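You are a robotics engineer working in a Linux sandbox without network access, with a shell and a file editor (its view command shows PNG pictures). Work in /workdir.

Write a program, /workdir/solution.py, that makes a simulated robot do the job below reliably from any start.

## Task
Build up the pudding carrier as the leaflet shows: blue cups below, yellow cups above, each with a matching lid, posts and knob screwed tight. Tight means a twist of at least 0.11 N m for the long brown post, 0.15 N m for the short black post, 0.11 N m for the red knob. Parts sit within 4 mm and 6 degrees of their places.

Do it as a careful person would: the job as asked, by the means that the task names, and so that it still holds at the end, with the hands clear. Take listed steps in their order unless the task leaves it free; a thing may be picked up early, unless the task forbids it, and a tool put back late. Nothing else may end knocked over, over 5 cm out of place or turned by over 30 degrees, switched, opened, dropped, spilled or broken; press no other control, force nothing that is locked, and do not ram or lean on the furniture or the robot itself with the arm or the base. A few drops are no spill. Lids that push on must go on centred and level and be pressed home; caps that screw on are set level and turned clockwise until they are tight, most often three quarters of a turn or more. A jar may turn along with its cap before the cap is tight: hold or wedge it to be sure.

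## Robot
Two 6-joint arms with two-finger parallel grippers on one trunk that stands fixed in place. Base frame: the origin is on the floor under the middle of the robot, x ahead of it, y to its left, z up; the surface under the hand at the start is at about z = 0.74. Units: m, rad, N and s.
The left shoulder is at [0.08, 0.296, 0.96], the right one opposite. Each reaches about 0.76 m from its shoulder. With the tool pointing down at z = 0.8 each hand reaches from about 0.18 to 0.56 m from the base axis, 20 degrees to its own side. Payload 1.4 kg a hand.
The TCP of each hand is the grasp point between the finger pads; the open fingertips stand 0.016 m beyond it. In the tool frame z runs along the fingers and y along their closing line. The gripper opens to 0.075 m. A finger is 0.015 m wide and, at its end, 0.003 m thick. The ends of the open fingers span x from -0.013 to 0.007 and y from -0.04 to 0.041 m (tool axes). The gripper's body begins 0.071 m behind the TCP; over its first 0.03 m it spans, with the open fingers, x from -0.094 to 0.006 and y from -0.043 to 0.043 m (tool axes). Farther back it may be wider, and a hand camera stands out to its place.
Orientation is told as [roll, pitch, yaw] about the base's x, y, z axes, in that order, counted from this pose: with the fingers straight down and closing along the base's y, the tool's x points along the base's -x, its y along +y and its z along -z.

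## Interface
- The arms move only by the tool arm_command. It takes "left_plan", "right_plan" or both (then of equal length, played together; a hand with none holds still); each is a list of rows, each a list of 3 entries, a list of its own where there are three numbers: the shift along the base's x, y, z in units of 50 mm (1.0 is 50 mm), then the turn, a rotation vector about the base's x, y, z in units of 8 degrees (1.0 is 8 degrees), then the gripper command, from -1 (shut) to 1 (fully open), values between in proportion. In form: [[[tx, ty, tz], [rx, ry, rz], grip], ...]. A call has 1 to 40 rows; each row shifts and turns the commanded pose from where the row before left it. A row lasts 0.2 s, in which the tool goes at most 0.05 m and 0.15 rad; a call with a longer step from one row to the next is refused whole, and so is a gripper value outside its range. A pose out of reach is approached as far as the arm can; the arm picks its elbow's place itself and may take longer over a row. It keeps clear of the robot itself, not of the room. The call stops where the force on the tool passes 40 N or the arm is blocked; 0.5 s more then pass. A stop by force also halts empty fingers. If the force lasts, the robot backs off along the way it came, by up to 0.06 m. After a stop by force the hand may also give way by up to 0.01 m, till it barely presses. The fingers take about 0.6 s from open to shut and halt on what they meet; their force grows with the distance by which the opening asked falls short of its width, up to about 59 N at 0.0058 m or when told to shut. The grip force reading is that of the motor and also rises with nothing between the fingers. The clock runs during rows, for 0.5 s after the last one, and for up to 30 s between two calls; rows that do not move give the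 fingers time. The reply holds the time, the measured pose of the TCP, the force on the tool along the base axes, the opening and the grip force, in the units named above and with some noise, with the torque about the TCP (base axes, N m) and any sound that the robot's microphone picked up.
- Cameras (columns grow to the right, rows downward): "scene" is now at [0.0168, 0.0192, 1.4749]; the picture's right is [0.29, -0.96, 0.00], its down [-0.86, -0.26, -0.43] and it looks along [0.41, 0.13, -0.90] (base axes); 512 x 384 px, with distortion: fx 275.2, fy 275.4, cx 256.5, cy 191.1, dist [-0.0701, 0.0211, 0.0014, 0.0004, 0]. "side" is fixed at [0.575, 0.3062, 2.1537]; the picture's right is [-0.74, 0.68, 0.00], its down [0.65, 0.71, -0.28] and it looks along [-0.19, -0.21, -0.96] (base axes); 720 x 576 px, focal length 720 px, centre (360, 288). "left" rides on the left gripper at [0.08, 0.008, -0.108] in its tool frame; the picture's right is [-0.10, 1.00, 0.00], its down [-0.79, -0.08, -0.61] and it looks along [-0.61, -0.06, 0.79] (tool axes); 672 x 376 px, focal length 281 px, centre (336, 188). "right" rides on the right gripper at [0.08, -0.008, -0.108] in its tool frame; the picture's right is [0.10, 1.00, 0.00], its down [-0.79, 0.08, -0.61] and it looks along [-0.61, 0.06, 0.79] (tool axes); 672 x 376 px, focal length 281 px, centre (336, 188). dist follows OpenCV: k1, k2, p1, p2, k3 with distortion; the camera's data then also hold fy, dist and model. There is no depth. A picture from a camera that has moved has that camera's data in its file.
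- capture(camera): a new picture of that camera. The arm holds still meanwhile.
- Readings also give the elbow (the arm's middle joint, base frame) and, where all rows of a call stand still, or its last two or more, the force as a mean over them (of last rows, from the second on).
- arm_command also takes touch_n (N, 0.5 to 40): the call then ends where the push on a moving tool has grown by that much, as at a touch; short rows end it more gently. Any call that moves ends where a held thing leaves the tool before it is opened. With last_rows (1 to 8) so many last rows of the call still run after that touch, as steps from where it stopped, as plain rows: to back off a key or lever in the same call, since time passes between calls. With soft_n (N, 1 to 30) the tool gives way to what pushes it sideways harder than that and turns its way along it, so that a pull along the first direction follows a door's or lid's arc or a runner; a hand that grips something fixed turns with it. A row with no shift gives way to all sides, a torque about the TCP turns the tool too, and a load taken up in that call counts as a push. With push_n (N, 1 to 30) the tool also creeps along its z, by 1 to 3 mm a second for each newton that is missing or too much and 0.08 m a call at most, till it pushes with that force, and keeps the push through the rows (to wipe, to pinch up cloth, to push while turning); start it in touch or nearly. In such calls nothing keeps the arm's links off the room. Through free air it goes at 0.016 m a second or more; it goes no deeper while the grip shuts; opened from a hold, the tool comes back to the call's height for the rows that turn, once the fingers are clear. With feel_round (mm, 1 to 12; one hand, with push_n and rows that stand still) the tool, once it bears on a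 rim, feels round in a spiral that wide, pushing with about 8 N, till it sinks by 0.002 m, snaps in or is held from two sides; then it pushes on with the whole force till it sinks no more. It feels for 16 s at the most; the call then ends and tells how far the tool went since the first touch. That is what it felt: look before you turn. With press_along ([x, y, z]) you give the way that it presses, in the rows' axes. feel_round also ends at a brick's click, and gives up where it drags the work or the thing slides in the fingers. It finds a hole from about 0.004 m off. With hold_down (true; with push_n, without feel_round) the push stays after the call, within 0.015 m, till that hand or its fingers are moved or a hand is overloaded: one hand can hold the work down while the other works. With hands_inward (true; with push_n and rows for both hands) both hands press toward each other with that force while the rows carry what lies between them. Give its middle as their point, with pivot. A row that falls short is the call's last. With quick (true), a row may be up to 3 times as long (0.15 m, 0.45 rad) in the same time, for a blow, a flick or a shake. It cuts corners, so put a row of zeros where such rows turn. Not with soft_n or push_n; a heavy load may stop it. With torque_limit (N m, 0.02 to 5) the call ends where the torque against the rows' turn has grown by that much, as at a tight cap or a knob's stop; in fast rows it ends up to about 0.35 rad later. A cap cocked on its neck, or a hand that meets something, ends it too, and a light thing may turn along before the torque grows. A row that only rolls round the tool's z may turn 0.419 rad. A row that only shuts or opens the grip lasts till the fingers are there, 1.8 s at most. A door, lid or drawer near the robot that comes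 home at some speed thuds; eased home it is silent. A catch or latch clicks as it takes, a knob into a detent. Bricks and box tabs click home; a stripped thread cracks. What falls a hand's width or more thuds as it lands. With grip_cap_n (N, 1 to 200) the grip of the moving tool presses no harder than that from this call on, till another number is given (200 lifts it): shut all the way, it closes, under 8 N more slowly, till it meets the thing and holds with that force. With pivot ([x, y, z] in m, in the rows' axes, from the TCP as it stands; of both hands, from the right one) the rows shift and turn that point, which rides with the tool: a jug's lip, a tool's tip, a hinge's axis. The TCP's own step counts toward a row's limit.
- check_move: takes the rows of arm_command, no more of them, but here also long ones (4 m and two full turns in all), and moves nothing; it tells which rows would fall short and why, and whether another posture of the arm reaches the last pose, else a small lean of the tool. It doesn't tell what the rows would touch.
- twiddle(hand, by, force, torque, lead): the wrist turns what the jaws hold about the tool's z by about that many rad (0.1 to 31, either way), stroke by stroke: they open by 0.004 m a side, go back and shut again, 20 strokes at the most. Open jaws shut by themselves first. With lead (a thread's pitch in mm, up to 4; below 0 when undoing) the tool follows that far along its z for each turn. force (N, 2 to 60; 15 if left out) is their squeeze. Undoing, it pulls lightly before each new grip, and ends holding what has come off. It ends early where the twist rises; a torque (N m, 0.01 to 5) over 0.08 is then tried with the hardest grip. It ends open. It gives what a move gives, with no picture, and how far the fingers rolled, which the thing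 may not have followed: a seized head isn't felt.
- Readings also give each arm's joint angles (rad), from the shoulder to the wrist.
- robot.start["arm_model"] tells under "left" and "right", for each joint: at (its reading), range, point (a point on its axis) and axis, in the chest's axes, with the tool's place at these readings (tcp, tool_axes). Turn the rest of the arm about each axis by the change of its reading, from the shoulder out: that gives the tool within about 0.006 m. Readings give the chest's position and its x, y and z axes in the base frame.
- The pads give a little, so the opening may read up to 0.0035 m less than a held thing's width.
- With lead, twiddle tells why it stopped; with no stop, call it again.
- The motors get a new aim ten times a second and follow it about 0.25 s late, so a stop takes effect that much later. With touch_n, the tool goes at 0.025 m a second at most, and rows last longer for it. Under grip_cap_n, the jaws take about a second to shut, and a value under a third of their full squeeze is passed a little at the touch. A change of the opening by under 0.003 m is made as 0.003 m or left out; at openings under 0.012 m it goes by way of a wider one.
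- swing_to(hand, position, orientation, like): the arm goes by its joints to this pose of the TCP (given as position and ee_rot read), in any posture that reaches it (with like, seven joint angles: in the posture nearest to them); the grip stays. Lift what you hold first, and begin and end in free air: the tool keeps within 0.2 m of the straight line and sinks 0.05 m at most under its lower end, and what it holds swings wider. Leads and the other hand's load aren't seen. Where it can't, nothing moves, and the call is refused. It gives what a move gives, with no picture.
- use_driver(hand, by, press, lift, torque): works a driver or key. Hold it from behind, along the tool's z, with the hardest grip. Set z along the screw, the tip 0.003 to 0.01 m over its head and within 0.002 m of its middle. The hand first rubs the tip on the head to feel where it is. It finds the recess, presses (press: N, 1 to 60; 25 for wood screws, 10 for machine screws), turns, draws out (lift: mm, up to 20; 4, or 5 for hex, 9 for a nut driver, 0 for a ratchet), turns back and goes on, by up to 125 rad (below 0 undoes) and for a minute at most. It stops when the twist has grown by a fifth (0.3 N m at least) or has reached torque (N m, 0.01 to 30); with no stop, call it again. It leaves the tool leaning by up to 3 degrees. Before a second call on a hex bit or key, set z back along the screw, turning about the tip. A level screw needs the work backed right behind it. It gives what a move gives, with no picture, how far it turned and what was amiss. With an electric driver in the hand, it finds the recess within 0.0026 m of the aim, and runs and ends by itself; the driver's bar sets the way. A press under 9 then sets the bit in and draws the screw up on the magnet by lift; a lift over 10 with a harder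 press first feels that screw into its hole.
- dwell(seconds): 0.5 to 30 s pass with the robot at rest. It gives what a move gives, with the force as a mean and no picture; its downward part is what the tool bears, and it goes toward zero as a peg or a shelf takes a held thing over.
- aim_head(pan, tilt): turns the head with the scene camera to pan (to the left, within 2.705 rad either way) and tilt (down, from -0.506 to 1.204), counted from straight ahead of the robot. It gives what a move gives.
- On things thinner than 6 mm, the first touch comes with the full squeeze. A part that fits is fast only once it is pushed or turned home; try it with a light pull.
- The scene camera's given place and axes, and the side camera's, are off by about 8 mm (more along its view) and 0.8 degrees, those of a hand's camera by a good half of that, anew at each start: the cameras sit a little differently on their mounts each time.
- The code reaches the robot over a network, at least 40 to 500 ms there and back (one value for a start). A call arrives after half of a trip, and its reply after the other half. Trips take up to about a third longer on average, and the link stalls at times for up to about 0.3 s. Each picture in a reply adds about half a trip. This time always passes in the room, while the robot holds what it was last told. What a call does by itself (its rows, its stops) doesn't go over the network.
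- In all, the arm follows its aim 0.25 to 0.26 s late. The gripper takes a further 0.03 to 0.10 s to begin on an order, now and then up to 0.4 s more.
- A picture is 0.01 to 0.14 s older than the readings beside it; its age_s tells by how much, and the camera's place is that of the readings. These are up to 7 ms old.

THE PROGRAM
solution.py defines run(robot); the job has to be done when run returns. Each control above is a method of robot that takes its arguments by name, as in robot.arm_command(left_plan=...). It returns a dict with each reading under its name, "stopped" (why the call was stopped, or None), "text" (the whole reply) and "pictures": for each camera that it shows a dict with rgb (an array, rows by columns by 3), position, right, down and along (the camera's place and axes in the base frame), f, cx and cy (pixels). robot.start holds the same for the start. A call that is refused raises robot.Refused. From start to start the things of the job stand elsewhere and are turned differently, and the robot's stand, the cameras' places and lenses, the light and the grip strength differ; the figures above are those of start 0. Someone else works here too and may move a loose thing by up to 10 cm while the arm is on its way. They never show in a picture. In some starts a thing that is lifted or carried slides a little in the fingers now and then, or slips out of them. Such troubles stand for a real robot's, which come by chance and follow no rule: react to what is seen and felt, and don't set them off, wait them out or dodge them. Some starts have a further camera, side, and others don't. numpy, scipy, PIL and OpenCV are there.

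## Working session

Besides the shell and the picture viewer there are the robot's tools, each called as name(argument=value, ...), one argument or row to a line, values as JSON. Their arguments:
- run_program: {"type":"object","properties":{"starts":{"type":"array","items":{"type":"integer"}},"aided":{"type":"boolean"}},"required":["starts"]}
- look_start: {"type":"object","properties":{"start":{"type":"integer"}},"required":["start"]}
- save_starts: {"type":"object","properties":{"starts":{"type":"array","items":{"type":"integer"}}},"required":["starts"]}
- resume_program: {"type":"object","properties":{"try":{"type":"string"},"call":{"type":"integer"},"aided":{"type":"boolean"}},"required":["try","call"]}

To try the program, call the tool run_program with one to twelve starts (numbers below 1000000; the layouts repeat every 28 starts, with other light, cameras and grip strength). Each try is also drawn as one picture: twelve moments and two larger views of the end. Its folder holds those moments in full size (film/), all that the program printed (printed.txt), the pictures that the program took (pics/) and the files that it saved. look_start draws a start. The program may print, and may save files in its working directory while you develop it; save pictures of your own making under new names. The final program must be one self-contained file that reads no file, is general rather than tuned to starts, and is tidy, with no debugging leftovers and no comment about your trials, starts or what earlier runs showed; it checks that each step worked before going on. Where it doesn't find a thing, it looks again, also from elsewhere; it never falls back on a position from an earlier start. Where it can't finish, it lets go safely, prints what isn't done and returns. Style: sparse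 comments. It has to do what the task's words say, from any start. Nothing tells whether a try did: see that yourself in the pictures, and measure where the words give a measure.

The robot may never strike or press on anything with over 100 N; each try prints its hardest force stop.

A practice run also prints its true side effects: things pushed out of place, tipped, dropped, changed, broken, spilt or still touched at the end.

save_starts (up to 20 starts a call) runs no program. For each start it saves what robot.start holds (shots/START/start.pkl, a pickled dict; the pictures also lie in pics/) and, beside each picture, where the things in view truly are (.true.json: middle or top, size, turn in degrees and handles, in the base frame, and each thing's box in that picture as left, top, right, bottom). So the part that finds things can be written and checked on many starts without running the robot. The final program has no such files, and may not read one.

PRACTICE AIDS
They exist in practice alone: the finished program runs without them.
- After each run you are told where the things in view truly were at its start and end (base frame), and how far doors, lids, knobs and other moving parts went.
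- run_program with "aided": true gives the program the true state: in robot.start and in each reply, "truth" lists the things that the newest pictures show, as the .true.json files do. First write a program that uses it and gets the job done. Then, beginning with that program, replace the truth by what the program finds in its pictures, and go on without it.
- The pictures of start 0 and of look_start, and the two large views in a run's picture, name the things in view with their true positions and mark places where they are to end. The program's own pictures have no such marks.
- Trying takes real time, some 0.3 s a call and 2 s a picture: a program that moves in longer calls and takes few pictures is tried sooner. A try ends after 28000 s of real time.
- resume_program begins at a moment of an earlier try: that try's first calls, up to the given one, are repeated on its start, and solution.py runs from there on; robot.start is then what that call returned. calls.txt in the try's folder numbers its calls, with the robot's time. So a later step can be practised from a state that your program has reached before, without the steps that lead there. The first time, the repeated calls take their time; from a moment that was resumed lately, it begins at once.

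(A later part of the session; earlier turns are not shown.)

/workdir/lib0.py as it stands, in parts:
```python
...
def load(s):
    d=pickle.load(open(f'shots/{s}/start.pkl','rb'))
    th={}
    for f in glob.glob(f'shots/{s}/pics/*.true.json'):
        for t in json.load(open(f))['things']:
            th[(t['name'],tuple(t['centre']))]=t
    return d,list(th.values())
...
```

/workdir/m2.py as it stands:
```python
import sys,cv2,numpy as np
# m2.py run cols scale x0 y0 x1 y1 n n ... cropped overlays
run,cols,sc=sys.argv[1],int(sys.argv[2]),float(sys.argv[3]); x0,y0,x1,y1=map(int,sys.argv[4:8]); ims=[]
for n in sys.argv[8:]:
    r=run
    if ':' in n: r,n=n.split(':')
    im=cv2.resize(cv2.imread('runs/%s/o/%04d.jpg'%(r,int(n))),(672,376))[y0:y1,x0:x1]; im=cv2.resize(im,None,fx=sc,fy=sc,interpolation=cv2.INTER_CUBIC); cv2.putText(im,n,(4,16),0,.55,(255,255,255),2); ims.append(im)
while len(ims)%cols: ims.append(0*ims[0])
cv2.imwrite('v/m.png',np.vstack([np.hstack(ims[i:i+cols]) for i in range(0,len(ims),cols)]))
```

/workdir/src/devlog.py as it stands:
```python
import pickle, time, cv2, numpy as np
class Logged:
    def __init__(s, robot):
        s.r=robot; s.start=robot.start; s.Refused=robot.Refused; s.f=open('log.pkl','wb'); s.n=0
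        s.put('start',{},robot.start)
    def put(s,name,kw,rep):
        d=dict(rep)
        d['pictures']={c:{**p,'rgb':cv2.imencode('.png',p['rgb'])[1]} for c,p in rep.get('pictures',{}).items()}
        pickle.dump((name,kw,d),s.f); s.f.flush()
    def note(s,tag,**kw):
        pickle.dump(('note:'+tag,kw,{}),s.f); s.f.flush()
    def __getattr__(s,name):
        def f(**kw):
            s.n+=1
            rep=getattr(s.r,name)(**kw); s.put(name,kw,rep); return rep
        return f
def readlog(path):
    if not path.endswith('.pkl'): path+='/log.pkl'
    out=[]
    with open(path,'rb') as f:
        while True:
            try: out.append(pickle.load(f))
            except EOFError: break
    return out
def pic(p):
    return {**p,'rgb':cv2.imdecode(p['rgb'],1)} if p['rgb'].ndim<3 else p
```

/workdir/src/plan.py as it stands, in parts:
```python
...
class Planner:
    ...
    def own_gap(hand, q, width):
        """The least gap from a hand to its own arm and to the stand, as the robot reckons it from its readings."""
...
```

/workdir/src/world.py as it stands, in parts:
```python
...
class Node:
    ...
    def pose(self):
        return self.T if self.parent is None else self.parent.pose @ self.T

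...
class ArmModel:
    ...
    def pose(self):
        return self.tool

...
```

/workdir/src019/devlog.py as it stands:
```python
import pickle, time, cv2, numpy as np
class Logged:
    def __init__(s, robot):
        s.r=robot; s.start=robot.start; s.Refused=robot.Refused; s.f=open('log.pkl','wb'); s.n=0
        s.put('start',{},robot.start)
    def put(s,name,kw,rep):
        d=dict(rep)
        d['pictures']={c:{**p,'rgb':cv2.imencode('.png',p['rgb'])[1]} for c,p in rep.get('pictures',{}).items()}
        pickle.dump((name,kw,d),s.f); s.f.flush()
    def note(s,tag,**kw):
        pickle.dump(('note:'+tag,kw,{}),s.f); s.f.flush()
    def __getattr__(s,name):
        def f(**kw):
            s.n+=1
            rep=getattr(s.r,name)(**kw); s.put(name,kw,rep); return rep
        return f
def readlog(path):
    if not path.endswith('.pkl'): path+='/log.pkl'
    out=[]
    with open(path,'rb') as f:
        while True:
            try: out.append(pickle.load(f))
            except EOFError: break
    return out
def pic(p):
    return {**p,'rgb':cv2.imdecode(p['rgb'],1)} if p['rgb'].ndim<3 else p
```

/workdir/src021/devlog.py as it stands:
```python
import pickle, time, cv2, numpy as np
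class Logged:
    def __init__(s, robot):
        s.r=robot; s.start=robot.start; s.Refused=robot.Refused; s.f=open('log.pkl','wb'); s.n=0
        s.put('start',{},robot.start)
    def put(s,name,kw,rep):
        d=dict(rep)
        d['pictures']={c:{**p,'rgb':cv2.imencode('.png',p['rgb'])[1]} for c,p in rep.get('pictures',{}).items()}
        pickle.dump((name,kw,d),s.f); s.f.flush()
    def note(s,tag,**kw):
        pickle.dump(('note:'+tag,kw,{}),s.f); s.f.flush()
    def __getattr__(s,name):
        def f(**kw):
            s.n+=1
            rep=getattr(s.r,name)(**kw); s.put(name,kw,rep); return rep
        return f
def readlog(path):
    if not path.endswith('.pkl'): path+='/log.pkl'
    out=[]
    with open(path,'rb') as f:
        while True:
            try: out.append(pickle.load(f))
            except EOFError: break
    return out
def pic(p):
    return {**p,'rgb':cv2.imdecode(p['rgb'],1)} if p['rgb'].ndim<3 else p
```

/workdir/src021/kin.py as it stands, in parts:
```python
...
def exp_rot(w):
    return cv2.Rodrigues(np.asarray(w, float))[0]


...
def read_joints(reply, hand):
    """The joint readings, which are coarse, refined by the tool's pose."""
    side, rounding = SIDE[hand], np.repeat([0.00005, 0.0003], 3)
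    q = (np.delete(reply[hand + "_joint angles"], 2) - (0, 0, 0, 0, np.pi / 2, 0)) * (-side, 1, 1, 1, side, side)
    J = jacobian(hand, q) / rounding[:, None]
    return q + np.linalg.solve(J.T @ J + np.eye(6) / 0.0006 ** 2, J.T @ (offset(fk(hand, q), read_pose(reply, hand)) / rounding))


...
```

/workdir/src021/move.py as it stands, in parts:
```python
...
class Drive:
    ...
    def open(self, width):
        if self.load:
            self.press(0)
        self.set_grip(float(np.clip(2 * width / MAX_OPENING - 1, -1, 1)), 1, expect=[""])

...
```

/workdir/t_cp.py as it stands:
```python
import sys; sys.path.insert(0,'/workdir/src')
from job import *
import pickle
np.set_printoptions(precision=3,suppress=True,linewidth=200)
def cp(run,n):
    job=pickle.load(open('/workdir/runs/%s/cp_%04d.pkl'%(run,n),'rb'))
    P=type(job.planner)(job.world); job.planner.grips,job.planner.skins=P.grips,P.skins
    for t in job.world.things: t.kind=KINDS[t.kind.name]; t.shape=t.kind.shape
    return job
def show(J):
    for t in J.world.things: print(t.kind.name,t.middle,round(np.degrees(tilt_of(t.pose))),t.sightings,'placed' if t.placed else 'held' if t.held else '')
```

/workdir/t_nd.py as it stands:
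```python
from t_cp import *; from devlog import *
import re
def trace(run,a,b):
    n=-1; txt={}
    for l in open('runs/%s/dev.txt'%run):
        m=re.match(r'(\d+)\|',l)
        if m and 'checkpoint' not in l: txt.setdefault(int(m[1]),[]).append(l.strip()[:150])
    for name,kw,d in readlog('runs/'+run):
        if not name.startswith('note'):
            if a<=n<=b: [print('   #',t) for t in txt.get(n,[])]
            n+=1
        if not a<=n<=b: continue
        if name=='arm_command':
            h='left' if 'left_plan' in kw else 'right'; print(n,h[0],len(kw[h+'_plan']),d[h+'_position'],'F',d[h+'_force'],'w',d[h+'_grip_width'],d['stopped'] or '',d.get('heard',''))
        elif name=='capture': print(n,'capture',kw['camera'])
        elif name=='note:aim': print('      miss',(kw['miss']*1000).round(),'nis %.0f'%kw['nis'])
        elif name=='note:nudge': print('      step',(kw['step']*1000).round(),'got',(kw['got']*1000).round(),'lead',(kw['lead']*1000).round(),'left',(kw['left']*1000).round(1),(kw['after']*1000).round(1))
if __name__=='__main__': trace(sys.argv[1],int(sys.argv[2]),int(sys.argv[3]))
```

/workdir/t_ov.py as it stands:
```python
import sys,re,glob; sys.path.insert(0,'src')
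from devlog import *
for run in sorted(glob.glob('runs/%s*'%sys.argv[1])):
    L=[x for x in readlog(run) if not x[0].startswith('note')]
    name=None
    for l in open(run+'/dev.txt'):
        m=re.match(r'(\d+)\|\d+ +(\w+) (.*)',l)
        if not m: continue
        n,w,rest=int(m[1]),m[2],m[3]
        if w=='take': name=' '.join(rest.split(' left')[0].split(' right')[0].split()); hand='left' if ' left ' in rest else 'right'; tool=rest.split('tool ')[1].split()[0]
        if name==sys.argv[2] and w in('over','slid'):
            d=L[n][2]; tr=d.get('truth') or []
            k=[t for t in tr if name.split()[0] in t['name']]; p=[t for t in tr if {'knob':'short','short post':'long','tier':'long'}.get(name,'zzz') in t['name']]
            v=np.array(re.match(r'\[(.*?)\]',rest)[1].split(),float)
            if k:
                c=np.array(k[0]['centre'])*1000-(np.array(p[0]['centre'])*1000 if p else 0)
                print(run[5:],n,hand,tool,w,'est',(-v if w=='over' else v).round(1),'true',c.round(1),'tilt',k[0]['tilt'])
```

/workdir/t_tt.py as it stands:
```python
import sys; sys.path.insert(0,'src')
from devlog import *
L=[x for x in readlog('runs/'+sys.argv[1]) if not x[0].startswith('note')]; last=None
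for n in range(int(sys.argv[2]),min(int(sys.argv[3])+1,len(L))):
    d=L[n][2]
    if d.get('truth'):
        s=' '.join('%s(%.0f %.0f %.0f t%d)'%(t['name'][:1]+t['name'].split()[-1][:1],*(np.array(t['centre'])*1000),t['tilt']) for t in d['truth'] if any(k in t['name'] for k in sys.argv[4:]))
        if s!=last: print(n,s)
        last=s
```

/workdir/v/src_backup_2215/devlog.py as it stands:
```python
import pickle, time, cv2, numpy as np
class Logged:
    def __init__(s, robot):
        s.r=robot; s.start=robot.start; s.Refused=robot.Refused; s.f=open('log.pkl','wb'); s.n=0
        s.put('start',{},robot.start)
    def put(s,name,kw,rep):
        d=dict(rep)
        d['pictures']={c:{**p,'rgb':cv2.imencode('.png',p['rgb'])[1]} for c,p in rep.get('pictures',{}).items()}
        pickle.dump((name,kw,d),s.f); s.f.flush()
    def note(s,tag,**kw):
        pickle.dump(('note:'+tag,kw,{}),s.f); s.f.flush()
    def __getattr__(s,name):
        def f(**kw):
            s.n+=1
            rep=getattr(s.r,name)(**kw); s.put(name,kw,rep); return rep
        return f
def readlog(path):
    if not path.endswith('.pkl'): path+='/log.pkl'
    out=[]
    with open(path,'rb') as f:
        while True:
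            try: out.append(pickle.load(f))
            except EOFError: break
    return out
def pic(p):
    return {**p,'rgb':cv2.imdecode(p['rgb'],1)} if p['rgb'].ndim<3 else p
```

View /workdir/v/m.png

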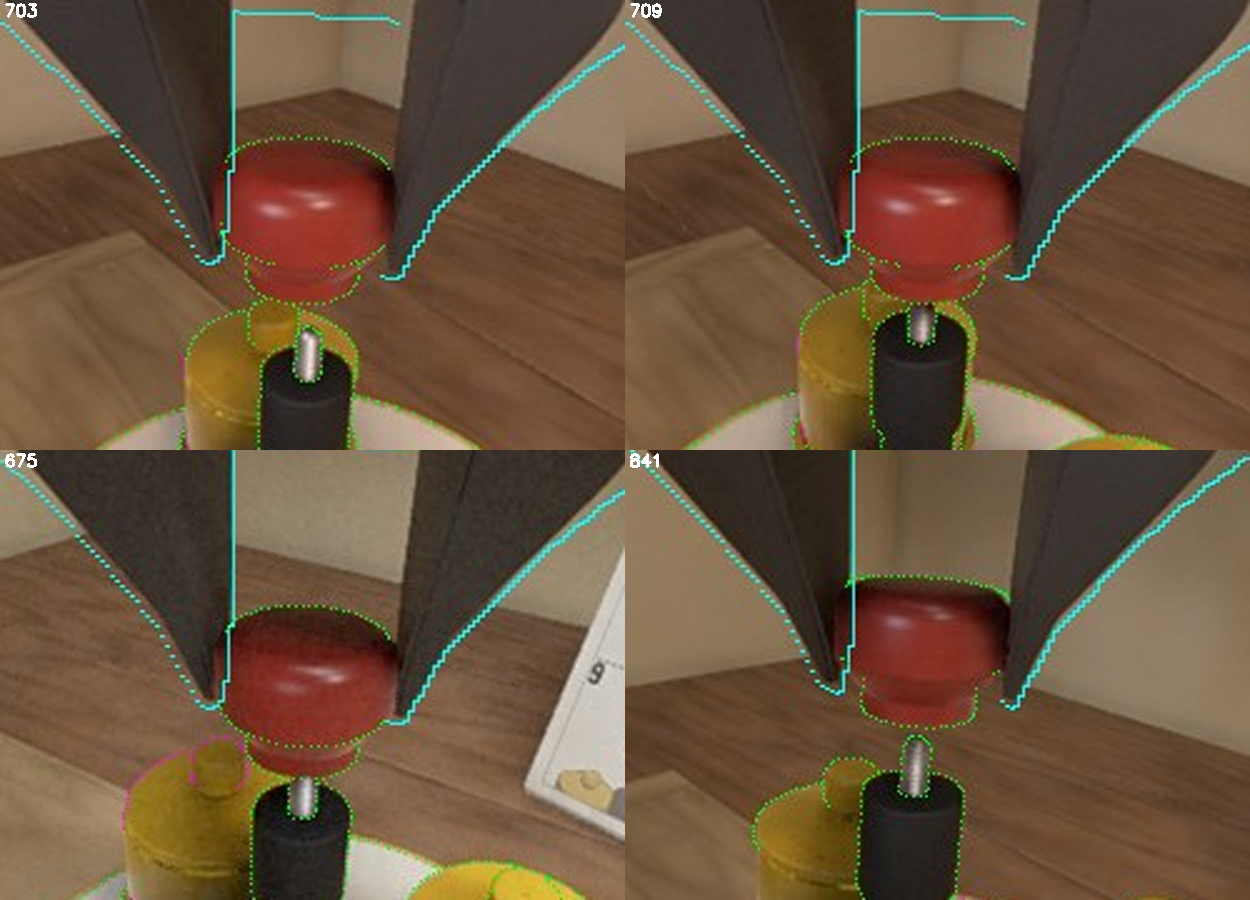

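```bash
cd /workdir && sed -i "s/tool=rest.split('tool ')\[1\].split()\[0\]/tool=(rest+' tool ?').split('tool ')[1].split()[0]/" t_ov.py && (python3 t_ov.py 01[79] knob; python3 t_ov.py 022 knob) 2>&1 | tail -70; python3 - <<'EOF'
import json,glob
t=json.load(open(glob.glob('/workdir/shots/0/pics/*scene*.true.json')[0]))
for x in (t if isinstance(t,list) else t['things'])[-6:]: print(x)
EOF
```

```text
017_start2 665 left 39.85 over est [-0.3  0.2  2.3] true [ 0.  0. 57.] tilt 1
017_start2 666 left 39.85 slid est [-0.1  0.2  6.3] true [ 0.  0. 45.] tilt 0
017_start2 667 left 39.85 slid est [-0.1 -0.6  6.3] true [ 0.  0. 45.] tilt 0
019_start12 653 right 20.02 over est [ 0.2 -0.6  1.2] true [ 1.  0. 58.] tilt 2
019_start12 654 right 20.02 slid est [-0.2 -0.5  4. ] true [ 0.  0. 45.] tilt 0
019_start12 655 right 20.02 slid est [ 0.4 -1.4  4.1] true [ 0.  0. 45.] tilt 0
019_start18 679 left 29.84 over est [0.2 0.4 0.1] true [ 0.  1. 56.] tilt 0
019_start18 680 left 29.84 slid est [ 0.9 -0.   4.1] true [ 0.  0. 45.] tilt 0
019_start18 681 left 29.84 slid est [1.3 0.5 3.9] true [ 0.  0. 45.] tilt 0
019_start20 652 right 30.08 over est [0.3 0.4 0.5] true [ 0.  0. 58.] tilt 1
019_start20 653 right 30.08 slid est [-0.5  0.5  4. ] true [ 0.  0. 45.] tilt 0
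019_start20 654 right 30.08 slid est [-0.6  1.5  3.8] true [ 0.  0. 45.] tilt 0
019_start9 657 right 19.94 over est [-0.1 -0.4  0.6] true [-2. -1. 59.] tilt 2
019_start9 658 right 19.94 slid est [1.8 1.7 3.2] true [ 0.  0. 45.] tilt 0
019_start9 659 right 19.94 slid est [1.8 1.8 2.8] true [ 0.  0. 45.] tilt 0
022_start0 592 right 29.88 over est [-0.2 -0.4  1.4] true [-1. -2. 58.] tilt 1
022_start0 593 right 29.88 slid est [1.3 0.3 5.2] true [ 0.  0. 45.] tilt 0
022_start0 594 right 29.88 slid est [1.1 1.6 4.5] true [ 0.  0. 45.] tilt 0
022_start1 838 right 40.03 over est [ 0. -0. -3.] true [ 0.  1. 52.] tilt 1
022_start1 839 right 40.03 slid est [ 2.  -0.1  8.6] true [ 1.  1. 49.] tilt 0
022_start1 844 right 40.03 over est [ 0.1  0.3 -0.4] true [ 0. -1. 55.] tilt 1
022_start1 845 right 40.03 slid est [0.4 1.2 5.1] true [ 0.  0. 45.] tilt 0
022_start1 846 right 40.03 slid est [0.9 1.2 5.8] true [ 0.  0. 45.] tilt 0
022_start10 706 right 32.87 over est [ 0.1 -0.1 -2.1] true [-3. -3. 56.] tilt 1
022_start10 707 right 32.87 slid est [-0.3  0.2  8.3] true [-3. -3. 51.] tilt 1
022_start10 711 right 32.87 over est [-0.5 -0.2 -1.2] true [-3. -3. 58.] tilt 2
022_start10 712 right 32.87 slid est [0.4 0.8 7.4] true [-2. -3. 51.] tilt 1
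022_start10 713 right 32.87 slid est [0.8 1.  7.5] true [-2. -2. 51.] tilt 1
022_start14 751 left 29.80 over est [-0.7 -0.3  0.7] true [-2. -1. 57.] tilt 3
022_start14 752 left 29.80 slid est [1.9 0.2 4.1] true [ 0.  0. 45.] tilt 0
022_start14 753 left 29.80 slid est [ 1.8 -0.4  4.3] true [ 0.  0. 45.] tilt 0
022_start22 672 right 31.33 over est [-0.8 -0.1  0.2] true [-3. -2. 58.] tilt 2
022_start22 673 right 31.33 slid est [ 0.5 -0.1  8.5] true [-2. -2. 51.] tilt 1
022_start22 676 right 31.33 over est [0.6 0.  0.2] true [-2. -2. 58.] tilt 1
022_start22 677 right 31.33 slid est [2.6 1.9 3.3] true [ 0.  0. 45.] tilt 0
022_start22 678 right 31.33 slid est [2.8 1.8 3.4] true [ 0.  0. 45.] tilt 0
022_start25 611 right 20.03 over est [-0.8  0.1 -0.2] true [-1. -1. 55.] tilt 4
022_start25 612 right 20.03 slid est [-0.4  1.   5.7] true [ 0.  0. 45.] tilt 0
022_start25 613 right 20.03 slid est [-0.8  1.8  5.7] true [ 0.  0. 45.] tilt 0
022_start5 727 left 29.80 over est [-0.7  0.5 -0.1] true [-1.  1. 55.] tilt 0
022_start5 728 left 29.80 slid est [0.9 0.2 5.3] true [ 0.  0. 45.] tilt 0
022_start5 729 left 29.80 slid est [ 0.4 -0.3  5.2] true [ 0.  0. 45.] tilt 0
{'name': 'yellow cup lid', 'centre': [0.23, 0.449, 0.767], 'size': [0.055, 0.055, 0.026], 'yaw': 139.0, 'tilt': 0, 'foot_top_z': [0.754, 0.78], 'box': [126, 184, 145, 201]}
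{'name': 'yellow pudding cup', 'centre': [0.35, 0.259, 0.775], 'size': [0.055, 0.055, 0.042], 'yaw': -56.0, 'tilt': 0, 'foot_top_z': [0.754, 0.796], 'box': [201, 161, 221, 183]}
{'name': 'yellow cup lid', 'centre': [0.28, -0.268, 0.767], 'size': [0.055, 0.055, 0.026], 'yaw': 152.0, 'tilt': 0, 'foot_top_z': [0.754, 0.78], 'box': [381, 242, 402, 263]}
{'name': 'long brown post', 'centre': [0.236, 0.167, 0.767], 'size': [0.028, 0.028, 0.104], 'yaw': 9.0, 'tilt': 90, 'foot_top_z': [0.748, 0.785], 'box': [208, 212, 248, 225]}
{'name': 'short black post', 'centre': [0.319, -0.168, 0.766], 'size': [0.028, 0.028, 0.076], 'yaw': 94.0, 'tilt': 92, 'foot_top_z': [0.746, 0.785], 'box': [351, 212, 365, 241]}
{'name': 'red knob', 'centre': [0.334, -0.027, 0.767], 'size': [0.036, 0.036, 0.026], 'yaw': 175.0, 'tilt': 0, 'foot_top_z': [0.754, 0.78], 'box': [300, 200, 314, 213]}
```

```bash
cd /workdir && grep -v "checkpoint" runs/022_start5/dev.txt | cut -c1-200 | sed -n '/take long/,/take blue cup/p' | grep -v "in hand"; grep -v "checkpoint" runs/022_start5/dev.txt | cut -c1-200 | sed -n '/take tier/,/take yellow cup/p' | grep -v "in hand"; grep -B4 -A3 "out of reach" runs/022_start5/dev.txt | cut -c1-200
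```

```text
71|170 take long post left [0.31  0.056 0.753] cost 2.91 tilt 89.72 tool 29.72 [ 0.52  -0.     0.767]
80|187   closed 23.80 left [-0.131  1.304  0.512]
89|199   over [ 0.72  -0.166  1.266] [0.4 0.4 0.9 3.7 6.3 2.1] turn [ 0.2 -0.  34.6]
90|201   slid [ 2.7 -2.7 10.1] turn [-0.6 -1.5 35. ]
94|204   over [ 0.4  0.4 -2. ] [0.5 0.5 0.9 3.4 5.6 3.7] turn [-0.1 -0.  35.2]
95|206   slid [0.105 0.535 1.123] turn [ 0.   0.  35.1]
96|207   slid [0.661 0.633 1.663] turn [ 0.   0.  35.1]
100|211   set long post True 0.77 [1.4 0.4 0.5 0. ] [0.997 0.913 0.448]
100|211 screw long post left 135.00 35.00
112|237   stroke 0.07 134.9  135 None Tz 0.06 F 16 [-34, -90, -179, 90] z 16.3 base [ 2.4 -0.3] -0.1
119|256   stroke 0.07 134.9  270 None Tz 0.10 F 16 [-168, -90, -179, 90] z 16.1 base [ 2.1 -0.3] -0.2
128|276   stroke 0.07 134.4  404 None Tz 0.09 F 16 [58, -90, -179, 90] z 15.9 base [ 2.6 -0.5] -0.5
137|296   stroke 0.07 135.0  539 None Tz 0.13 F 17 [-73, -90, -179, 90] z 15.4 base [0.4 1.5] -1.3
144|315   stroke 0.07 134.8  674 None Tz 0.07 F 17 [155, -90, -179, 90] z 15.2 base [-1.5  1.8] -2.1
151|333   stroke 0.07 135.2  809 None Tz 0.09 F 16 [22, -90, -179, 90] z 14.8 base [-2.1  1.8] -2.1
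158|352   stroke 0.07 134.9  944 None Tz 0.09 F 17 [-112, -90, -179, 90] z 14.5 base [-1.5  1.3] -2.2
165|370   stroke 0.07 135.2 1079 None Tz 0.04 F 17 [113, -90, -179, 90] z 14.0 base [-1.6  1.8] -2.1
172|389   stroke 0.07 135.3 1215 None Tz 0.07 F 16 [-21, -90, -179, 90] z 13.5 base [-2.  2.] -2.1
179|408   stroke 0.07 134.9 1349 None Tz 0.05 F 17 [-156, -90, -179, 90] z 13.3 base [-2.   1.8] -2.1
185|423   stroke 0.07  92.7 1442 trip Tz -0.11 F 17 [111, -90, -179, 90] z 13.0 base [-3.7  1.4] -2.3
191|432   stroke 0.07   0.8 1443 trip Tz -0.19 F 16 [111, -90, -179, 90] z 12.8 base [-4.5  2.8] -1.2
201|446   stroke 0.25  12.1 1455 trip Tz 0.04 F 56 [99, -90, -179, 90] z 12.7 base [-4.9  3.6] -1.2
211|456   stroke 0.25   0.3 1455 trip Tz 0.04 F 57 [99, -90, -179, 90] z 12.6 base [-5.2  4.3] -1.2
212|458 take blue cup left [0.497 0.251 0.775] cost 0.24 tilt 0.12 tool 29.88 [0.542 0.05  0.767]
346|661 take tier right [ 0.557 -0.236  0.764] cost 0.66 tilt 0.18 tool 29.89 [0.512 0.002 0.839]
353|672   closed 25.00 left [-0.343 -0.219  0.291]
360|682   over [ 0.058  0.502 -0.143] [0.5 0.6 0.6 2.  2.5 3.6] turn [-0.203 -0.054 -0.009]
361|683   slid [ 0.2  0.2 22.5] turn [ 0.015 -0.18   0.019]
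362|686   slid [0.044 0.918 0.458] turn [ 0.326 -0.063 -0.114]
366|690   set tier True 0.77 [0.7 0.8 0.4 4.9] [0.596 0.384 0.798]
368|693   again tier True 0.76 [0.9 0.7 0.3 5. ]
370|697   again tier True 0.76 [0.8 0.6 0.3 5. ]
370|697 SETBACK the tier doesn't sit in its place
376|711 inspect [('long post', 0, 10, [0.2, -0.2, 0.1, 0.0]), ('blue cup', 0, 13, [2.4, -0.1, 0.1, 0.0]), ('blue cup', 1, 26, [0.9, -0.3, 0.3, 0.0]), ('blue cup', 0, 18, [0.8, -0.3, 0.2, 0.0]), ('blue
376|711 take tier right [0.512 0.003 0.849] cost 0.66 tilt 0.22 tool 29.79 [0.512 0.002 0.839]
383|720   closed 25.00 left [ 0.12   0.04  -0.145]
391|727   over [ 0.341 -0.152  1.697] [0.6 0.7 0.6 2.  2.4 4.6] turn [-0.47  -0.078 -0.18 ]
392|729   slid [-0.6  0.2 19.8] turn [-0.216  0.025  0.053]
393|731   slid [-0.187  0.246  0.165] turn [-0.019 -0.089  0.006]
397|735   set tier True 0.75 [0.2 0.5 0.3 5.2] [0.155 0.062 0.523]
399|739   again tier True 0.74 [0.5 0.5 0.2 5.3]
401|742   again tier True 0.73 [0.5 0.5 0.2 5.3]
401|742 SETBACK the tier doesn't sit in its place
407|756 inspect [('long post', 0, 20, [0.2, -0.2, 0.1, 0.0]), ('blue cup', 0, 23, [2.5, -0.1, 0.2, 0.0]), ('blue cup', 1, 36, [0.9, -0.3, 0.3, 0.0]), ('blue cup', 0, 28, [0.8, -0.3, 0.2, 0.0]), ('blue
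407|756 take tier right [0.512 0.002 0.849] cost 0.66 tilt 0.16 tool 29.84 [0.511 0.002 0.839]
417|768   closed 24.80 left [ 0.11  -0.895  1.841]
428|778   over [ 0.132 -0.107  0.639] [0.6 0.7 0.6 2.  2.4 4.8] turn [0.158 0.104 0.16 ]
429|780   slid [-0.   0.3 22.5] turn [-0.034 -0.015 -0.073]
430|782   slid [-0.045  0.052  0.181] turn [-0.116  0.016 -0.089]
434|786   set tier True 0.77 [0.6 0.5 0.3 0.3] [0.356 0.433 0.531]
434|786 take yellow cup left [0.497 0.148 0.775] cost 0.16 tilt 0.18 tool 30.08 [0.54  0.048 0.842]
557|961   set yellow lid True 0.80 [1.7 0.2 0.2 0. ] [ 1.424 -0.906  0.226]
557|961 checkpoint 
562|970 inspect [('long post', 0, 64, [0.2, -0.3, 0.1, 0.0]), ('blue cup', 0, 67, [2.5, -0.1, 0.1, 0.0]), ('blue cup', 1, 80, [0.9, -0.3, 0.3, 0.0]), ('blue cup', 0, 72, [0.8, -0.3, 0.2, 0.0]), ('blue
564|975   again blue lid False 0.89 [0.8 0.3 0.3 0. ]
565|978 SETBACK the right arm stopped: right hand out of reach, approached as far as the arm can
571|991 inspect [('long post', 0, 67, [0.2, -0.3, 0.1, 0.0]), ('blue cup', 0, 70, [2.5, -0.1, 0.1, 0.0]), ('blue cup', 1, 83, [1.0, -0.3, 0.3, 0.0]), ('blue cup', 0, 75, [0.8, -0.3, 0.2, 0.0]), ('blue
571|991 checkpoint 
571|991 take short post left [0.433 0.304 0.766] cost 2.29 tilt 93.19 tool 7.86 [0.511 0.001 0.859]
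```

```bash
cd /workdir && python3 t_nd.py 022_start5 360 366 | cut -c1-200; python3 t_nd.py 022_start5 391 397 | cut -c1-200; cat t_tr.py; python3 t_tr.py 022_start5 358 368 tier;  python3 t_tr.py 022_start5 390 399 tier; python3 t_tr.py 022_start5 428 480 tier; for s in 0 1 10 14 22 25; do grep "set tier" runs/022_start$s/dev.txt | cut -c1-80;  grep "stroke" runs/022_start$s/dev.txt | grep tier | sed -n '1p;$p' | cut -c1-150; done
```

```text
360 r 1 [0.5194, 0.0059, 0.9042] F [0.3, 0.8, -3.8] w 0.0248  
      miss [ 1. 15. -5.  5.  8.  6.] nis 1
      step [ 0.  0.  0.  0. -6.  0.] got [-2.  0.  0.  1. -2. -1.] lead [ -1. -31.  -7. -25.  -4.  -5.] left [ 0.7 -0.9 -0.4] [ 0.1  0.5 -0.1]
   # 360|682   over [ 0.058  0.502 -0.143] [0.5 0.6 0.6 2.  2.5 3.6] turn [-0.203 -0.054 -0.009]
361 r 5 [0.5195, 0.0067, 0.89] F [4.8, 3.8, 0.1] w 0.0248  
   # 361|683   slid [ 0.2  0.2 22.5] turn [ 0.015 -0.18   0.019]
362 r 7 [0.5195, 0.0075, 0.8679] F [2.9, 1.4, 0.2] w 0.0247  
   # 362|686   slid [0.044 0.918 0.458] turn [ 0.326 -0.063 -0.114]
363 r 2 [0.5197, 0.0067, 0.8678] F [3.7, 1.7, -1.0] w 0.0247  
364 r 1 [0.5193, 0.0069, 0.8677] F [-3.2, -1.7, -2.5] w 0.0427  
365 r 5 [0.5197, 0.0066, 0.9132] F [-1.4, -0.9, -0.6] w 0.0427  
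      miss [ 1. -3.  3. -5. -1.  0.] nis 1
366 capture right
   # 366|690   set tier True 0.77 [0.7 0.8 0.4 4.9] [0.596 0.384 0.798]
391 r 1 [0.5182, 0.0087, 0.9027] F [-1.7, -1.2, -2.0] w 0.025  
      miss [  0. -16.   6.  -9.  -8.   2.] nis 6
      step [ 0.  0.  0.  4. -5.  0.] got [  2.   0.   5.   0. -13.  -4.] lead [  1.  -3. -15. -14.   4.  -2.] left [-0.4 -1.4 -0.3] [ 0.3 -0.2  1.7]
   # 391|727   over [ 0.341 -0.152  1.697] [0.6 0.7 0.6 2.  2.4 4.6] turn [-0.47  -0.078 -0.18 ]
392 r 4 [0.5193, 0.0071, 0.8883] F [1.7, 1.3, -0.9] w 0.0247  
   # 392|729   slid [-0.6  0.2 19.8] turn [-0.216  0.025  0.053]
393 r 7 [0.52, 0.007, 0.8685] F [-0.4, 0.3, 0.8] w 0.0247  
   # 393|731   slid [-0.187  0.246  0.165] turn [-0.019 -0.089  0.006]
394 r 2 [0.5193, 0.0079, 0.869] F [6.1, 3.3, 1.2] w 0.0247  
395 r 1 [0.5196, 0.0075, 0.8687] F [-0.2, -0.9, -0.4] w 0.0427  
396 r 5 [0.5077, -0.0121, 0.9052] F [4.6, 3.6, -0.7] w 0.0427  
      miss [ 2.  6. -3.  1. -4. -5.] nis 3
397 capture right
   # 397|735   set tier True 0.75 [0.2 0.5 0.3 5.2] [0.155 0.062 0.523]
import sys; sys.path.insert(0,'src')
from devlog import *
L=readlog('runs/'+sys.argv[1]); a,b=int(sys.argv[2]),int(sys.argv[3]); n=-1; last=None
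for name,kw,d in L:
    if name.startswith('note'): continue
    n+=1
    if a<=n<=b and d.get('truth'):
        T=d['truth']; g=lambda s:[t for t in T if s in t['name']]
        if n==a or last is None: print(T[0])
        s=' '.join('%s %s'%(k,' '.join('%.1f/z%.1f'%(t.get('yaw',t.get('turn',0)),t['centre'][2]*1000) for t in g(k))) for k in sys.argv[4:])
        if s!=last: print(n,s)
        last=s
{'name': 'upper tier', 'centre': [0.523, 0.006, 0.885], 'size': [0.176, 0.176, 0.02], 'yaw': -91.0, 'tilt': 0, 'foot_top_z': [0.874, 0.896]}
358 tier -91.0/z885.0
361 tier -91.0/z871.0
362 tier -86.0/z849.0
{'name': 'upper tier', 'centre': [0.524, 0.006, 0.885], 'size': [0.176, 0.176, 0.02], 'yaw': -91.0, 'tilt': 1, 'foot_top_z': [0.874, 0.896]}
390 tier -91.0/z885.0
391 tier -92.0/z883.0
392 tier -86.0/z869.0
393 tier -86.0/z849.0
{'name': 'upper tier', 'centre': [0.523, 0.005, 0.884], 'size': [0.176, 0.176, 0.02], 'yaw': -91.0, 'tilt': 0, 'foot_top_z': [0.873, 0.895]}
428 tier -91.0/z884.0
429 tier -91.0/z872.0
430 tier -91.0/z849.0
333|586   set tier True 0.76 [0.6 0.1 0.3 0.8] [-0.086  0.633  0.128]
492|819   stroke 0.07 149.6  150 None Tz 0.06 F 23 [126, -90, 48, 175] z 107.6 base [1.6 3.1] -1.1 tier 0.8
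737|1374   stroke 0.16   0.4 2162 trip Tz 0.04 F 28 [126, -91, 179, 131] z 166.7 base [2.6 2.8] -1.5 tier 1.1
523|997   set tier True 0.77 [1.2 0.4 0.4 0.1] [1.068 0.537 0.36 ]
703|1283   stroke 0.07 114.6  115 None Tz 0.03 F 19 [89, 151, 7, 87] z 108.3 base [-1.   1.2] -0.2 tier 1.1
1040|1958   stroke 0.15   2.3 2160 trip Tz 0.03 F 32 [89, 151, 108, -170] z 168.2 base [-0.   0.8] -1.8 tier 1.9
375|646   set tier True 0.77 [1.  0.9 0.3 0.2] [0.257 1.003 0.886]
565|987   stroke 0.07 149.8  150 None Tz 0.07 F 19 [-85, 151, -37, 113] z 107.2 base [-0.6 -0. ] -0.9 tier 1.5
672|1215   stroke 0.18   0.3 1469 trip Tz -0.03 F 50 [-85, 151, 95, 113] z 102.9 base [0.1 0. ] -1.0 tier 1.6
317|568   set tier True 0.77 [1.2 0.5 0.3 0.3] [-0.453 -1.109  0.457]
519|885   stroke 0.07 144.7  145 None Tz 0.08 F 19 [157, -94, 84, -118] z 107.9 base [-3.6  3.6] -2.5 tier -1.1
896|1695   stroke 0.16  12.7 2175 trip Tz -0.05 F 30 [157, -94, -170, -131] z 167.8 base [-3.3  4.6] -1.9 tier -1.7
403|863   set tier True 0.77 [ 0.5  1.2  0.2 -0.1] [-0.347 -0.315  1.171]
566|1146   stroke 0.07 135.0  135 None Tz 0.06 F 21 [151, -92, 78, 137] z 107.9 base [-0.3  0.7] -1.0 tier -1.3
829|1792   stroke 0.16   0.4 2178 trip Tz -0.01 F 32 [151, -93, -164, 69] z 168.2 base [0.6 1.7] -0.2 tier -2.3
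340|723   set tier True 0.77 [1.  1.  0.4 0. ] [-0.003  1.024  1.006]
494|1013   stroke 0.07 150.0  150 None Tz 0.11 F 20 [-160, 148, 74, -105] z 107.4 base [1.7 0.7] -2.1 tier -0.1
748|1663   stroke 0.16   0.1 2163 trip Tz -0.01 F 30 [-160, 148, -156, -129] z 166.4 base [2.6 1.7] -2.1 tier -0.1
```

```bash
cd /workdir && python3 m2.py 022_start5 3 1.3 170 60 500 360 358 366 390 397 427 434
```

```text
[ WARN:0@0.007] global loadsave.cpp:275 findDecoder imread_('runs/022_start5/o/0358.jpg'): can't open/read file: check file path/integrity
Traceback (most recent call last):
  File "/workdir/m2.py", line 7, in <module>
    im=cv2.resize(cv2.imread('runs/%s/o/%04d.jpg'%(r,int(n))),(672,376))[y0:y1,x0:x1]; im=cv2.resize(im,None,fx=sc,fy=sc,interpolation=cv2.INTER_CUBIC); cv2.putText(im,n,(4,16),0,.55,(255,255,255),2); ims.append(im)
       ~~~~~~~~~~^^^^^^^^^^^^^^^^^^^^^^^^^^^^^^^^^^^^^^^^^^^^^^^^^^^^^^^
cv2.error: OpenCV(4.12.0) /io/opencv/modules/imgproc/src/resize.cpp:4208: error: (-215:Assertion failed) !ssize.empty() in function 'resize'
```

```bash
cd /workdir && cat > t_or.py <<'EOF'
import sys,glob; sys.path.insert(0,'src')
from devlog import *; from plan import *
np.set_printoptions(precision=3,suppress=True,linewidth=200)
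for run in sorted(glob.glob('runs/%s*'%sys.argv[1])):
    L=[x for x in readlog(run) if not x[0].startswith('note')]
    prev=None
    for n,(name,kw,d) in enumerate(L):
        if name=='arm_command':
            k=[k for k in d if 'out of reach' in k]
            if k:
                h='left' if 'left_plan' in kw else 'right'; q=read_joints(d,h); q0=read_joints(prev,h)
                rows=kw[h+'_plan']; T=fk(h,q0); path=[]
                for r in rows:
                    T=pose(exp_rot(np.array(r[1])*8*DEGREE)@T[:3,:3],T[:3,3]+np.array(r[0])*.05); path.append(T)
                qs,room=ik(h,np.array(path)); w=d[h+'_grip_width']
                print(run,n,h,len(rows),'rows',d[k[0]],'\n  from',q0,'\n  stop',q,fk(h,q)[:3,3],'own gap %.1f'%(Planner.own_gap(h,q[None],w)[0]*1000),'w',w,'\n  goal',qs[-1],path[-1][:3,3],'\n  gaps',Planner.own_gap(h,qs,w)*1000,'room',room.min())
        if name!='capture' and 'left_position' in d: prev=d
EOF
python3 t_or.py 022
```

```text
runs/022_start10 478 left 2 rows row 2 (row 2: the arm would meet the robot's body; short by 0.005 m and 0.0 rad) 
  from [ 0.561  0.455  2.36   0.794 -0.207 -0.231] 
  stop [ 0.55   0.498  2.393  0.719 -0.225 -0.222] [0.176 0.339 0.776] own gap 4.9 w 0.0328 
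  goal [ 0.542  0.503  2.411  0.691 -0.222 -0.218] [0.173 0.336 0.772] 
  gaps [4.243 2.631] room 0.6425757603619493
runs/022_start10 484 left 2 rows row 1 (row 1: the arm would meet the robot's body; short by 0.005 m and 0.0 rad) 
  from [ 0.537  0.481  2.352  0.801 -0.195 -0.226] 
  stop [ 0.531  0.488  2.37   0.775 -0.197 -0.222] [0.174 0.341 0.784] own gap 3.6 w 0.0328 
  goal [ 0.519  0.525  2.403  0.699 -0.206 -0.211] [0.171 0.335 0.771] 
  gaps [3.015 3.133] room 0.651459291443818
runs/022_start10 785 left 3 rows row 1 (row 1: the arm would meet the robot's body; short by 0.005 m and 0.017 rad) 
  from [-1.081  1.281  0.741  1.294 -0.695 -0.324] 
  stop [-1.084  1.288  0.745  1.288 -0.708 -0.323] [ 0.18  -0.135  0.78 ] own gap 4.3 w 0.0323 
  goal [-1.09   1.327  0.763  1.246 -0.776 -0.285] [ 0.167 -0.138  0.765] 
  gaps [5.99  2.189 0.815] room 0.251034589389463
runs/022_start10 786 left 5 rows row 1 (row 1: the arm would meet the robot's body; short by 0.013 m and 0.017 rad) 
  from [-1.084  1.288  0.745  1.288 -0.708 -0.323] 
  stop [-1.084  1.288  0.745  1.289 -0.708 -0.323] [ 0.18  -0.135  0.78 ] own gap 4.1 w 0.0326 
  goal [-1.081  1.187  0.733  1.387 -0.707 -0.328] [ 0.181 -0.134  0.831] 
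  gaps [-0.207 -5.495 -5.668 -5.906 -6.058] room 0.14890838193232891
runs/022_start10 787 left 5 rows row 1 (row 1: the arm would meet the robot's body; short by 0.013 m and 0.017 rad) 
  from [-1.084  1.288  0.745  1.289 -0.708 -0.323] 
  stop [-1.085  1.29   0.742  1.289 -0.708 -0.322] [ 0.18  -0.136  0.779] own gap 4.1 w 0.0323 
  goal [-1.081  1.187  0.733  1.387 -0.707 -0.328] [ 0.181 -0.134  0.832] 
  gaps [-0.231 -5.301 -5.477 -5.717 -5.87 ] room 0.14861154717950487
runs/022_start10 788 left 5 rows row 1 (row 1: the arm would meet the robot's body; short by 0.012 m and 0.017 rad) 
  from [-1.085  1.29   0.742  1.289 -0.708 -0.322] 
  stop [-1.086  1.294  0.735  1.294 -0.709 -0.321] [ 0.179 -0.136  0.779] own gap 3.7 w 0.0326 
  goal [-1.082  1.187  0.734  1.386 -0.707 -0.327] [ 0.181 -0.134  0.831] 
  gaps [-0.22  -5.978 -6.146 -6.379 -6.529] room 0.14979986137178525
runs/022_start10 789 left 5 rows row 1 (row 1: the arm would meet the robot's body; short by 0.011 m and 0.0 rad) 
  from [-1.086  1.294  0.735  1.294 -0.709 -0.321] 
  stop [-1.086  1.296  0.731  1.295 -0.71  -0.322] [ 0.179 -0.137  0.779] own gap 4.0 w 0.0323 
  goal [-1.083  1.188  0.747  1.387 -0.708 -0.326] [ 0.179 -0.131  0.829] 
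  gaps [-2.14  -5.22  -8.113 -8.314 -8.448] room 0.14897444058925413
runs/022_start10 790 left 5 rows row 1 (row 1: the arm would meet the robot's body; short by 0.011 m and 0.0 rad) 
  from [-1.086  1.296  0.731  1.295 -0.71  -0.322] 
  stop [-1.087  1.297  0.729  1.295 -0.71  -0.321] [ 0.179 -0.137  0.779] own gap 3.9 w 0.0323 
  goal [-1.083  1.189  0.747  1.386 -0.709 -0.327] [ 0.178 -0.131  0.829] 
  gaps [-2.263 -5.348 -8.238 -8.438 -8.571] room 0.14995431060887898
runs/022_start10 791 left 5 rows row 1 (row 1: the arm would meet the robot's body; short by 0.011 m and 0.0 rad) 
  from [-1.087  1.297  0.729  1.295 -0.71  -0.321] 
  stop [-1.087  1.298  0.727  1.296 -0.711 -0.321] [ 0.179 -0.137  0.779] own gap 3.9 w 0.0323 
  goal [-1.084  1.189  0.747  1.386 -0.709 -0.326] [ 0.178 -0.132  0.828] 
  gaps [-2.471 -5.562 -8.451 -8.648 -8.779] room 0.15004925694338067
runs/022_start10 792 left 5 rows row 1 (row 1: the arm would meet the robot's body; short by 0.011 m and 0.0 rad) 
  from [-1.087  1.298  0.727  1.296 -0.711 -0.321] 
  stop [-1.087  1.299  0.726  1.297 -0.711 -0.32 ] [ 0.179 -0.137  0.779] own gap 3.9 w 0.0323 
  goal [-1.084  1.189  0.747  1.386 -0.71  -0.326] [ 0.178 -0.132  0.828] 
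  gaps [-2.488 -5.7   -8.592 -8.788 -8.918] room 0.15002512159377268
runs/022_start10 793 left 5 rows row 1 (row 1: the arm would meet the robot's body; short by 0.011 m and 0.0 rad) 
  from [-1.087  1.299  0.726  1.297 -0.711 -0.32 ] 
  stop [-1.087  1.3    0.726  1.297 -0.711 -0.319] [ 0.179 -0.137  0.779] own gap 3.9 w 0.0323 
  goal [-1.084  1.189  0.747  1.386 -0.71  -0.325] [ 0.178 -0.132  0.828] 
  gaps [-2.424 -5.844 -8.735 -8.929 -9.059] room 0.15015426280687594
runs/022_start10 794 left 5 rows row 1 (row 1: the arm would meet the robot's body; short by 0.011 m and 0.0 rad) 
  from [-1.087  1.3    0.726  1.297 -0.711 -0.319] 
  stop [-1.087  1.3    0.726  1.297 -0.713 -0.32 ] [ 0.179 -0.137  0.779] own gap 3.7 w 0.0326 
  goal [-1.084  1.19   0.747  1.385 -0.71  -0.324] [ 0.178 -0.132  0.828] 
  gaps [-2.434 -5.993 -8.883 -9.077 -9.206] room 0.1508671653391891
runs/022_start10 795 left 5 rows row 1 (row 1: the arm would meet the robot's body; short by 0.012 m and 0.0 rad) 
  from [-1.087  1.3    0.726  1.297 -0.713 -0.32 ] 
  stop [-1.087  1.293  0.746  1.281 -0.721 -0.313] [ 0.177 -0.137  0.778] own gap 3.4 w 0.0326 
  goal [-1.084  1.19   0.747  1.385 -0.712 -0.325] [ 0.178 -0.132  0.828] 
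  gaps [-2.379 -6.191 -9.087 -9.278 -9.406] room 0.1506618574538574
runs/022_start10 796 left 5 rows row 1 (row 1: the arm would meet the robot's body; short by 0.014 m and 0.017 rad) 
  from [-1.087  1.293  0.746  1.281 -0.721 -0.313] 
  stop [-1.087  1.292  0.75   1.279 -0.72  -0.314] [ 0.177 -0.137  0.778] own gap 3.3 w 0.0326 
  goal [-1.084  1.193  0.733  1.381 -0.72  -0.318] [ 0.178 -0.136  0.83 ] 
  gaps [-2.404 -6.348 -8.316 -8.526 -8.665] room 0.15547172074628746
runs/022_start10 797 left 5 rows row 1 (row 1: the arm would meet the robot's body; short by 0.013 m and 0.017 rad) 
  from [-1.087  1.292  0.75   1.279 -0.72  -0.314] 
  stop [-1.088  1.291  0.752  1.279 -0.72  -0.315] [ 0.177 -0.136  0.778] own gap 3.0 w 0.0326 
  goal [-1.084  1.193  0.733  1.381 -0.72  -0.318] [ 0.178 -0.136  0.83 ] 
  gaps [-2.751 -6.148 -8.537 -8.743 -8.879] room 0.1549920020091513
runs/022_start10 798 left 5 rows row 1 (row 1: the arm would meet the robot's body; short by 0.014 m and 0.017 rad) 
  from [-1.088  1.291  0.752  1.279 -0.72  -0.315] 
  stop [-1.088  1.291  0.753  1.279 -0.72  -0.314] [ 0.176 -0.136  0.778] own gap 2.9 w 0.0326 
  goal [-1.085  1.194  0.733  1.382 -0.719 -0.32 ] [ 0.178 -0.135  0.83 ] 
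  gaps [-3.056 -6.064 -8.785 -8.989 -9.123] room 0.15407064711899054
runs/022_start5 565 right 14 rows row 9 (row 9: the arm would meet the other arm; short by 0.005 m and 0.035 rad) 
  from [0.58  0.655 1.064 0.885 0.082 0.135] 
  stop [ 1.005  0.637  1.232  0.679 -0.855 -0.869] [0.427 0.085 0.969] own gap 131.3 w 0.0329 
  goal [ 1.079  0.851  1.259  0.625 -1.029 -1.179] [0.413 0.102 0.874] 
  gaps [186.907 190.052 192.56  190.705 176.299 156.825 147.615 136.656 126.816 120.22  117.344 100.702  87.864  86.908] room 0.5071142314575454
```

```bash
cd /workdir && grep -v "checkpoint\|stroke" runs/022_start14/dev.txt | cut -c1-170 | sed -n '/take knob/,$p' | grep -v "in hand"; grep -v "checkpoint\|stroke" runs/022_start14/dev.txt | cut -c1-170 | grep -B12 -A8 "yellow cup doesn"; python3 t_tt.py 022_start14 620 760 knob
```

```text
607|1104 take knob right [ 0.343 -0.394  0.754] cost 9.83 tilt 179.84 tool 29.84 [0.322 0.21  0.772]
616|1128   closed 34.80 left [ 0.681 -0.6   -0.74 ]
618|1129 SETBACK the knob can't be set down as it is held
626|1141   down [0.45  0.629 0.906]
630|1145 take knob right [ 0.344 -0.394  0.755] cost 9.04 tilt 179.50 tool 29.51 [0.322 0.21  0.772]
636|1163   closed 35.10 left [-0.174 -1.026 -0.375]
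638|1164 SETBACK the knob can't be set down as it is held
646|1175   down [-0.682  1.333  0.17 ]
650|1179 take knob right [ 0.344 -0.393  0.755] cost 9.02 tilt 179.64 tool 29.64 [0.322 0.21  0.772]
659|1199   closed 34.80 left [ 0.753 -0.927  1.112]
661|1201 SETBACK the knob can't be set down as it is held
669|1213   down [-0.66   0.486 -0.281]
673|1217 take knob right [ 0.344 -0.393  0.755] cost 9.09 tilt 179.54 tool 29.54 [0.322 0.21  0.772]
682|1237   closed 35.10 left [-0.692 -0.306 -0.209]
684|1238 SETBACK the knob can't be set down as it is held
692|1250   down [ 0.287  0.625 -0.124]
696|1254 take knob right [ 0.344 -0.392  0.755] cost 9.09 tilt 179.51 tool 29.51 [0.322 0.21  0.772]
702|1272   closed 34.80 left [ 0.774 -1.18  -0.021]
704|1273 SETBACK the knob can't be set down as it is held
712|1285   down [-1.135  1.412  0.143]
716|1289 take knob right [ 0.343 -0.392  0.755] cost 8.99 tilt 179.27 tool 29.27 [0.322 0.21  0.772]
724|1308   closed 34.80 left [ 0.79  -1.005  0.23 ]
731|1320   down [-0.287  1.362 -0.471]
735|1324 take knob left [0.33  0.223 0.772] cost 0.53 tilt 89.80 tool 29.80 [0.468 0.055 0.923]
745|1342   closed 35.10 left [-0.185  0.098  0.348]
751|1351   over [ 0.745  0.343 -0.726] [  1.2   0.5   0.5  17.9  24.8 139.9] turn [  0.2   0.7 -45.4]
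752|1353   slid [1.9 0.2 4.1] turn [ -0.1  -0.9 -44.9]
753|1354   slid [ 1.8 -0.4  4.3] turn [ -0.1  -1.1 -45. ]
757|1358   set knob True 0.74 [1.  5.5 1.1 0. ] [ 0.9 -0.5  5.5]
757|1358 screw knob left 130.00 25.00
902|1705 inspect [('long post', 0, 127, [0.2, -0.9, 0.1, 0.0]), ('blue cup', 0, 46, [0.6, -0.2, 0.2, 0.0]), ('blue cup', 0, 201, [2.1, -0.4, 0.2, 0.0]), ('blue cup', 0, 1
904|1710   again blue lid False 0.62 [ 0.1 -0.   0.1  0. ]
906|1713   again blue lid False 0.62 [ 0.1 -0.   0.1  0. ]
908|1715   again blue lid False 0.62 [ 0.1 -0.   0.1  0. ]
356|625   down [ 0.701 -0.192 -0.764]
360|629   set yellow cup True 0.76 [0.5 1.  0.3 0. ] [ 0.465 -0.221  0.922]
360|629 take yellow cup left [0.626 0.385 0.769] cost 0.37 tilt 25.98 tool 34.02 [0.415 0.056 0.846]
367|641   closed 53.90 left [-1.001 -0.041  0.621]
369|642   in hand True 0.78 [   24.1     0.     15.3     3.8 -2094.6    -3.1] [ 0.8  0.5  0.5 10.7 15.9  6.5]
371|648   in hand True 0.69 [   23.9     0.     15.7     2.5 -2094.9    -5.1] [ 0.7  0.4  0.4  8.6 12.9  6.5]
373|650   in hand True 0.71 [   24.      0.     15.8     2.6 -2093.1    -5. ] [ 0.6  0.4  0.4  7.7 11.   6.5]
373|650   over [ 0.33   0.785 -0.683]
374|652   down [ 0.693  1.384 -1.69 ]
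378|656   set yellow cup True 0.65 [ 6.5 -4.   2.8  0. ] [-1.5  6.4 -3.8]
380|660   again yellow cup True 0.71 [ 6.2 -1.9  2.7  0. ]
382|663   again yellow cup True 0.62 [ 4.9 -0.9  2.3  0. ]
382|663 SETBACK the yellow cup doesn't sit in its place
387|672 inspect [('long post', 0, 28, [0.2, -0.9, 0.1, 0.0]), ('blue cup', 0, 31, [0.5, -0.3, 0.2, 0.0]), ('blue cup', 0, 43, [2.2, -0.4, 0.2, 0.0]), ('blue cup', 0, 38, 
387|672 take yellow cup left [0.415 0.059 0.863] cost 0.00 tilt 0.07 tool 0.07 [0.414 0.056 0.842]
396|688   closed 53.60 left [ 0.059 -0.347  1.147]
398|690   in hand True 0.84 [   -1.9    -0.2    27.   2220.  -2214.    -14.8] [  0.4   0.6   0.7   7.1   8.5 135.5]
400|692   in hand True 0.82 [   -1.9    -0.2    27.   2219.9 -2213.9   -14.4] [  0.3   0.5   0.6   5.1   6.1 135.5]
402|693   in hand True 0.83 [   -1.9    -0.2    27.1  2220.2 -2213.9   -14.9] [  0.3   0.4   0.5   4.2   5.  135.5]
402|693   over [ 0.093 -1.015 -1.569]
403|695   down [ 0.953 -0.301 -0.974]
620 rk(352 -396 789 t180)
621 rk(352 -396 824 t180)
622 rk(352 -395 772 t179)
624 rk(353 -394 759 t179)
626 rk(352 -395 753 t179)
628 rk(352 -395 753 t180)
636 rk(352 -394 753 t180)
637 rk(353 -395 788 t180)
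641 rk(355 -394 822 t180)
642 rk(353 -395 774 t179)
644 rk(354 -395 758 t179)
646 rk(352 -394 753 t179)
648 rk(352 -394 753 t180)
659 rk(354 -395 754 t179)
660 rk(355 -396 789 t179)
664 rk(355 -396 824 t179)
665 rk(353 -394 774 t179)
667 rk(352 -394 760 t180)
669 rk(352 -394 753 t179)
671 rk(352 -394 753 t180)
682 rk(353 -395 753 t180)
683 rk(354 -396 789 t180)
687 rk(354 -396 824 t180)
688 rk(353 -394 775 t179)
690 rk(354 -395 759 t179)
692 rk(353 -393 753 t179)
694 rk(353 -393 753 t180)
702 rk(352 -393 753 t179)
703 rk(354 -395 788 t179)
707 rk(354 -395 824 t179)
708 rk(354 -394 774 t180)
710 rk(355 -394 759 t179)
711 rk(355 -393 759 t179)
712 rk(352 -392 753 t179)
714 rk(352 -392 753 t180)
724 rk(350 -392 753 t180)
725 rk(350 -392 787 t180)
727 rk(340 216 787 t88)
729 rk(339 217 775 t89)
731 rk(341 219 772 t89)
732 rk(341 220 773 t89)
733 rk(340 221 772 t90)
745 rk(341 220 772 t90)
746 rk(342 220 806 t90)
747 rk(343 220 806 t90)
748 rk(474 54 966 t0)
750 rk(477 52 954 t3)
751 rk(476 52 954 t3)
752 rk(478 53 942 t0)
```

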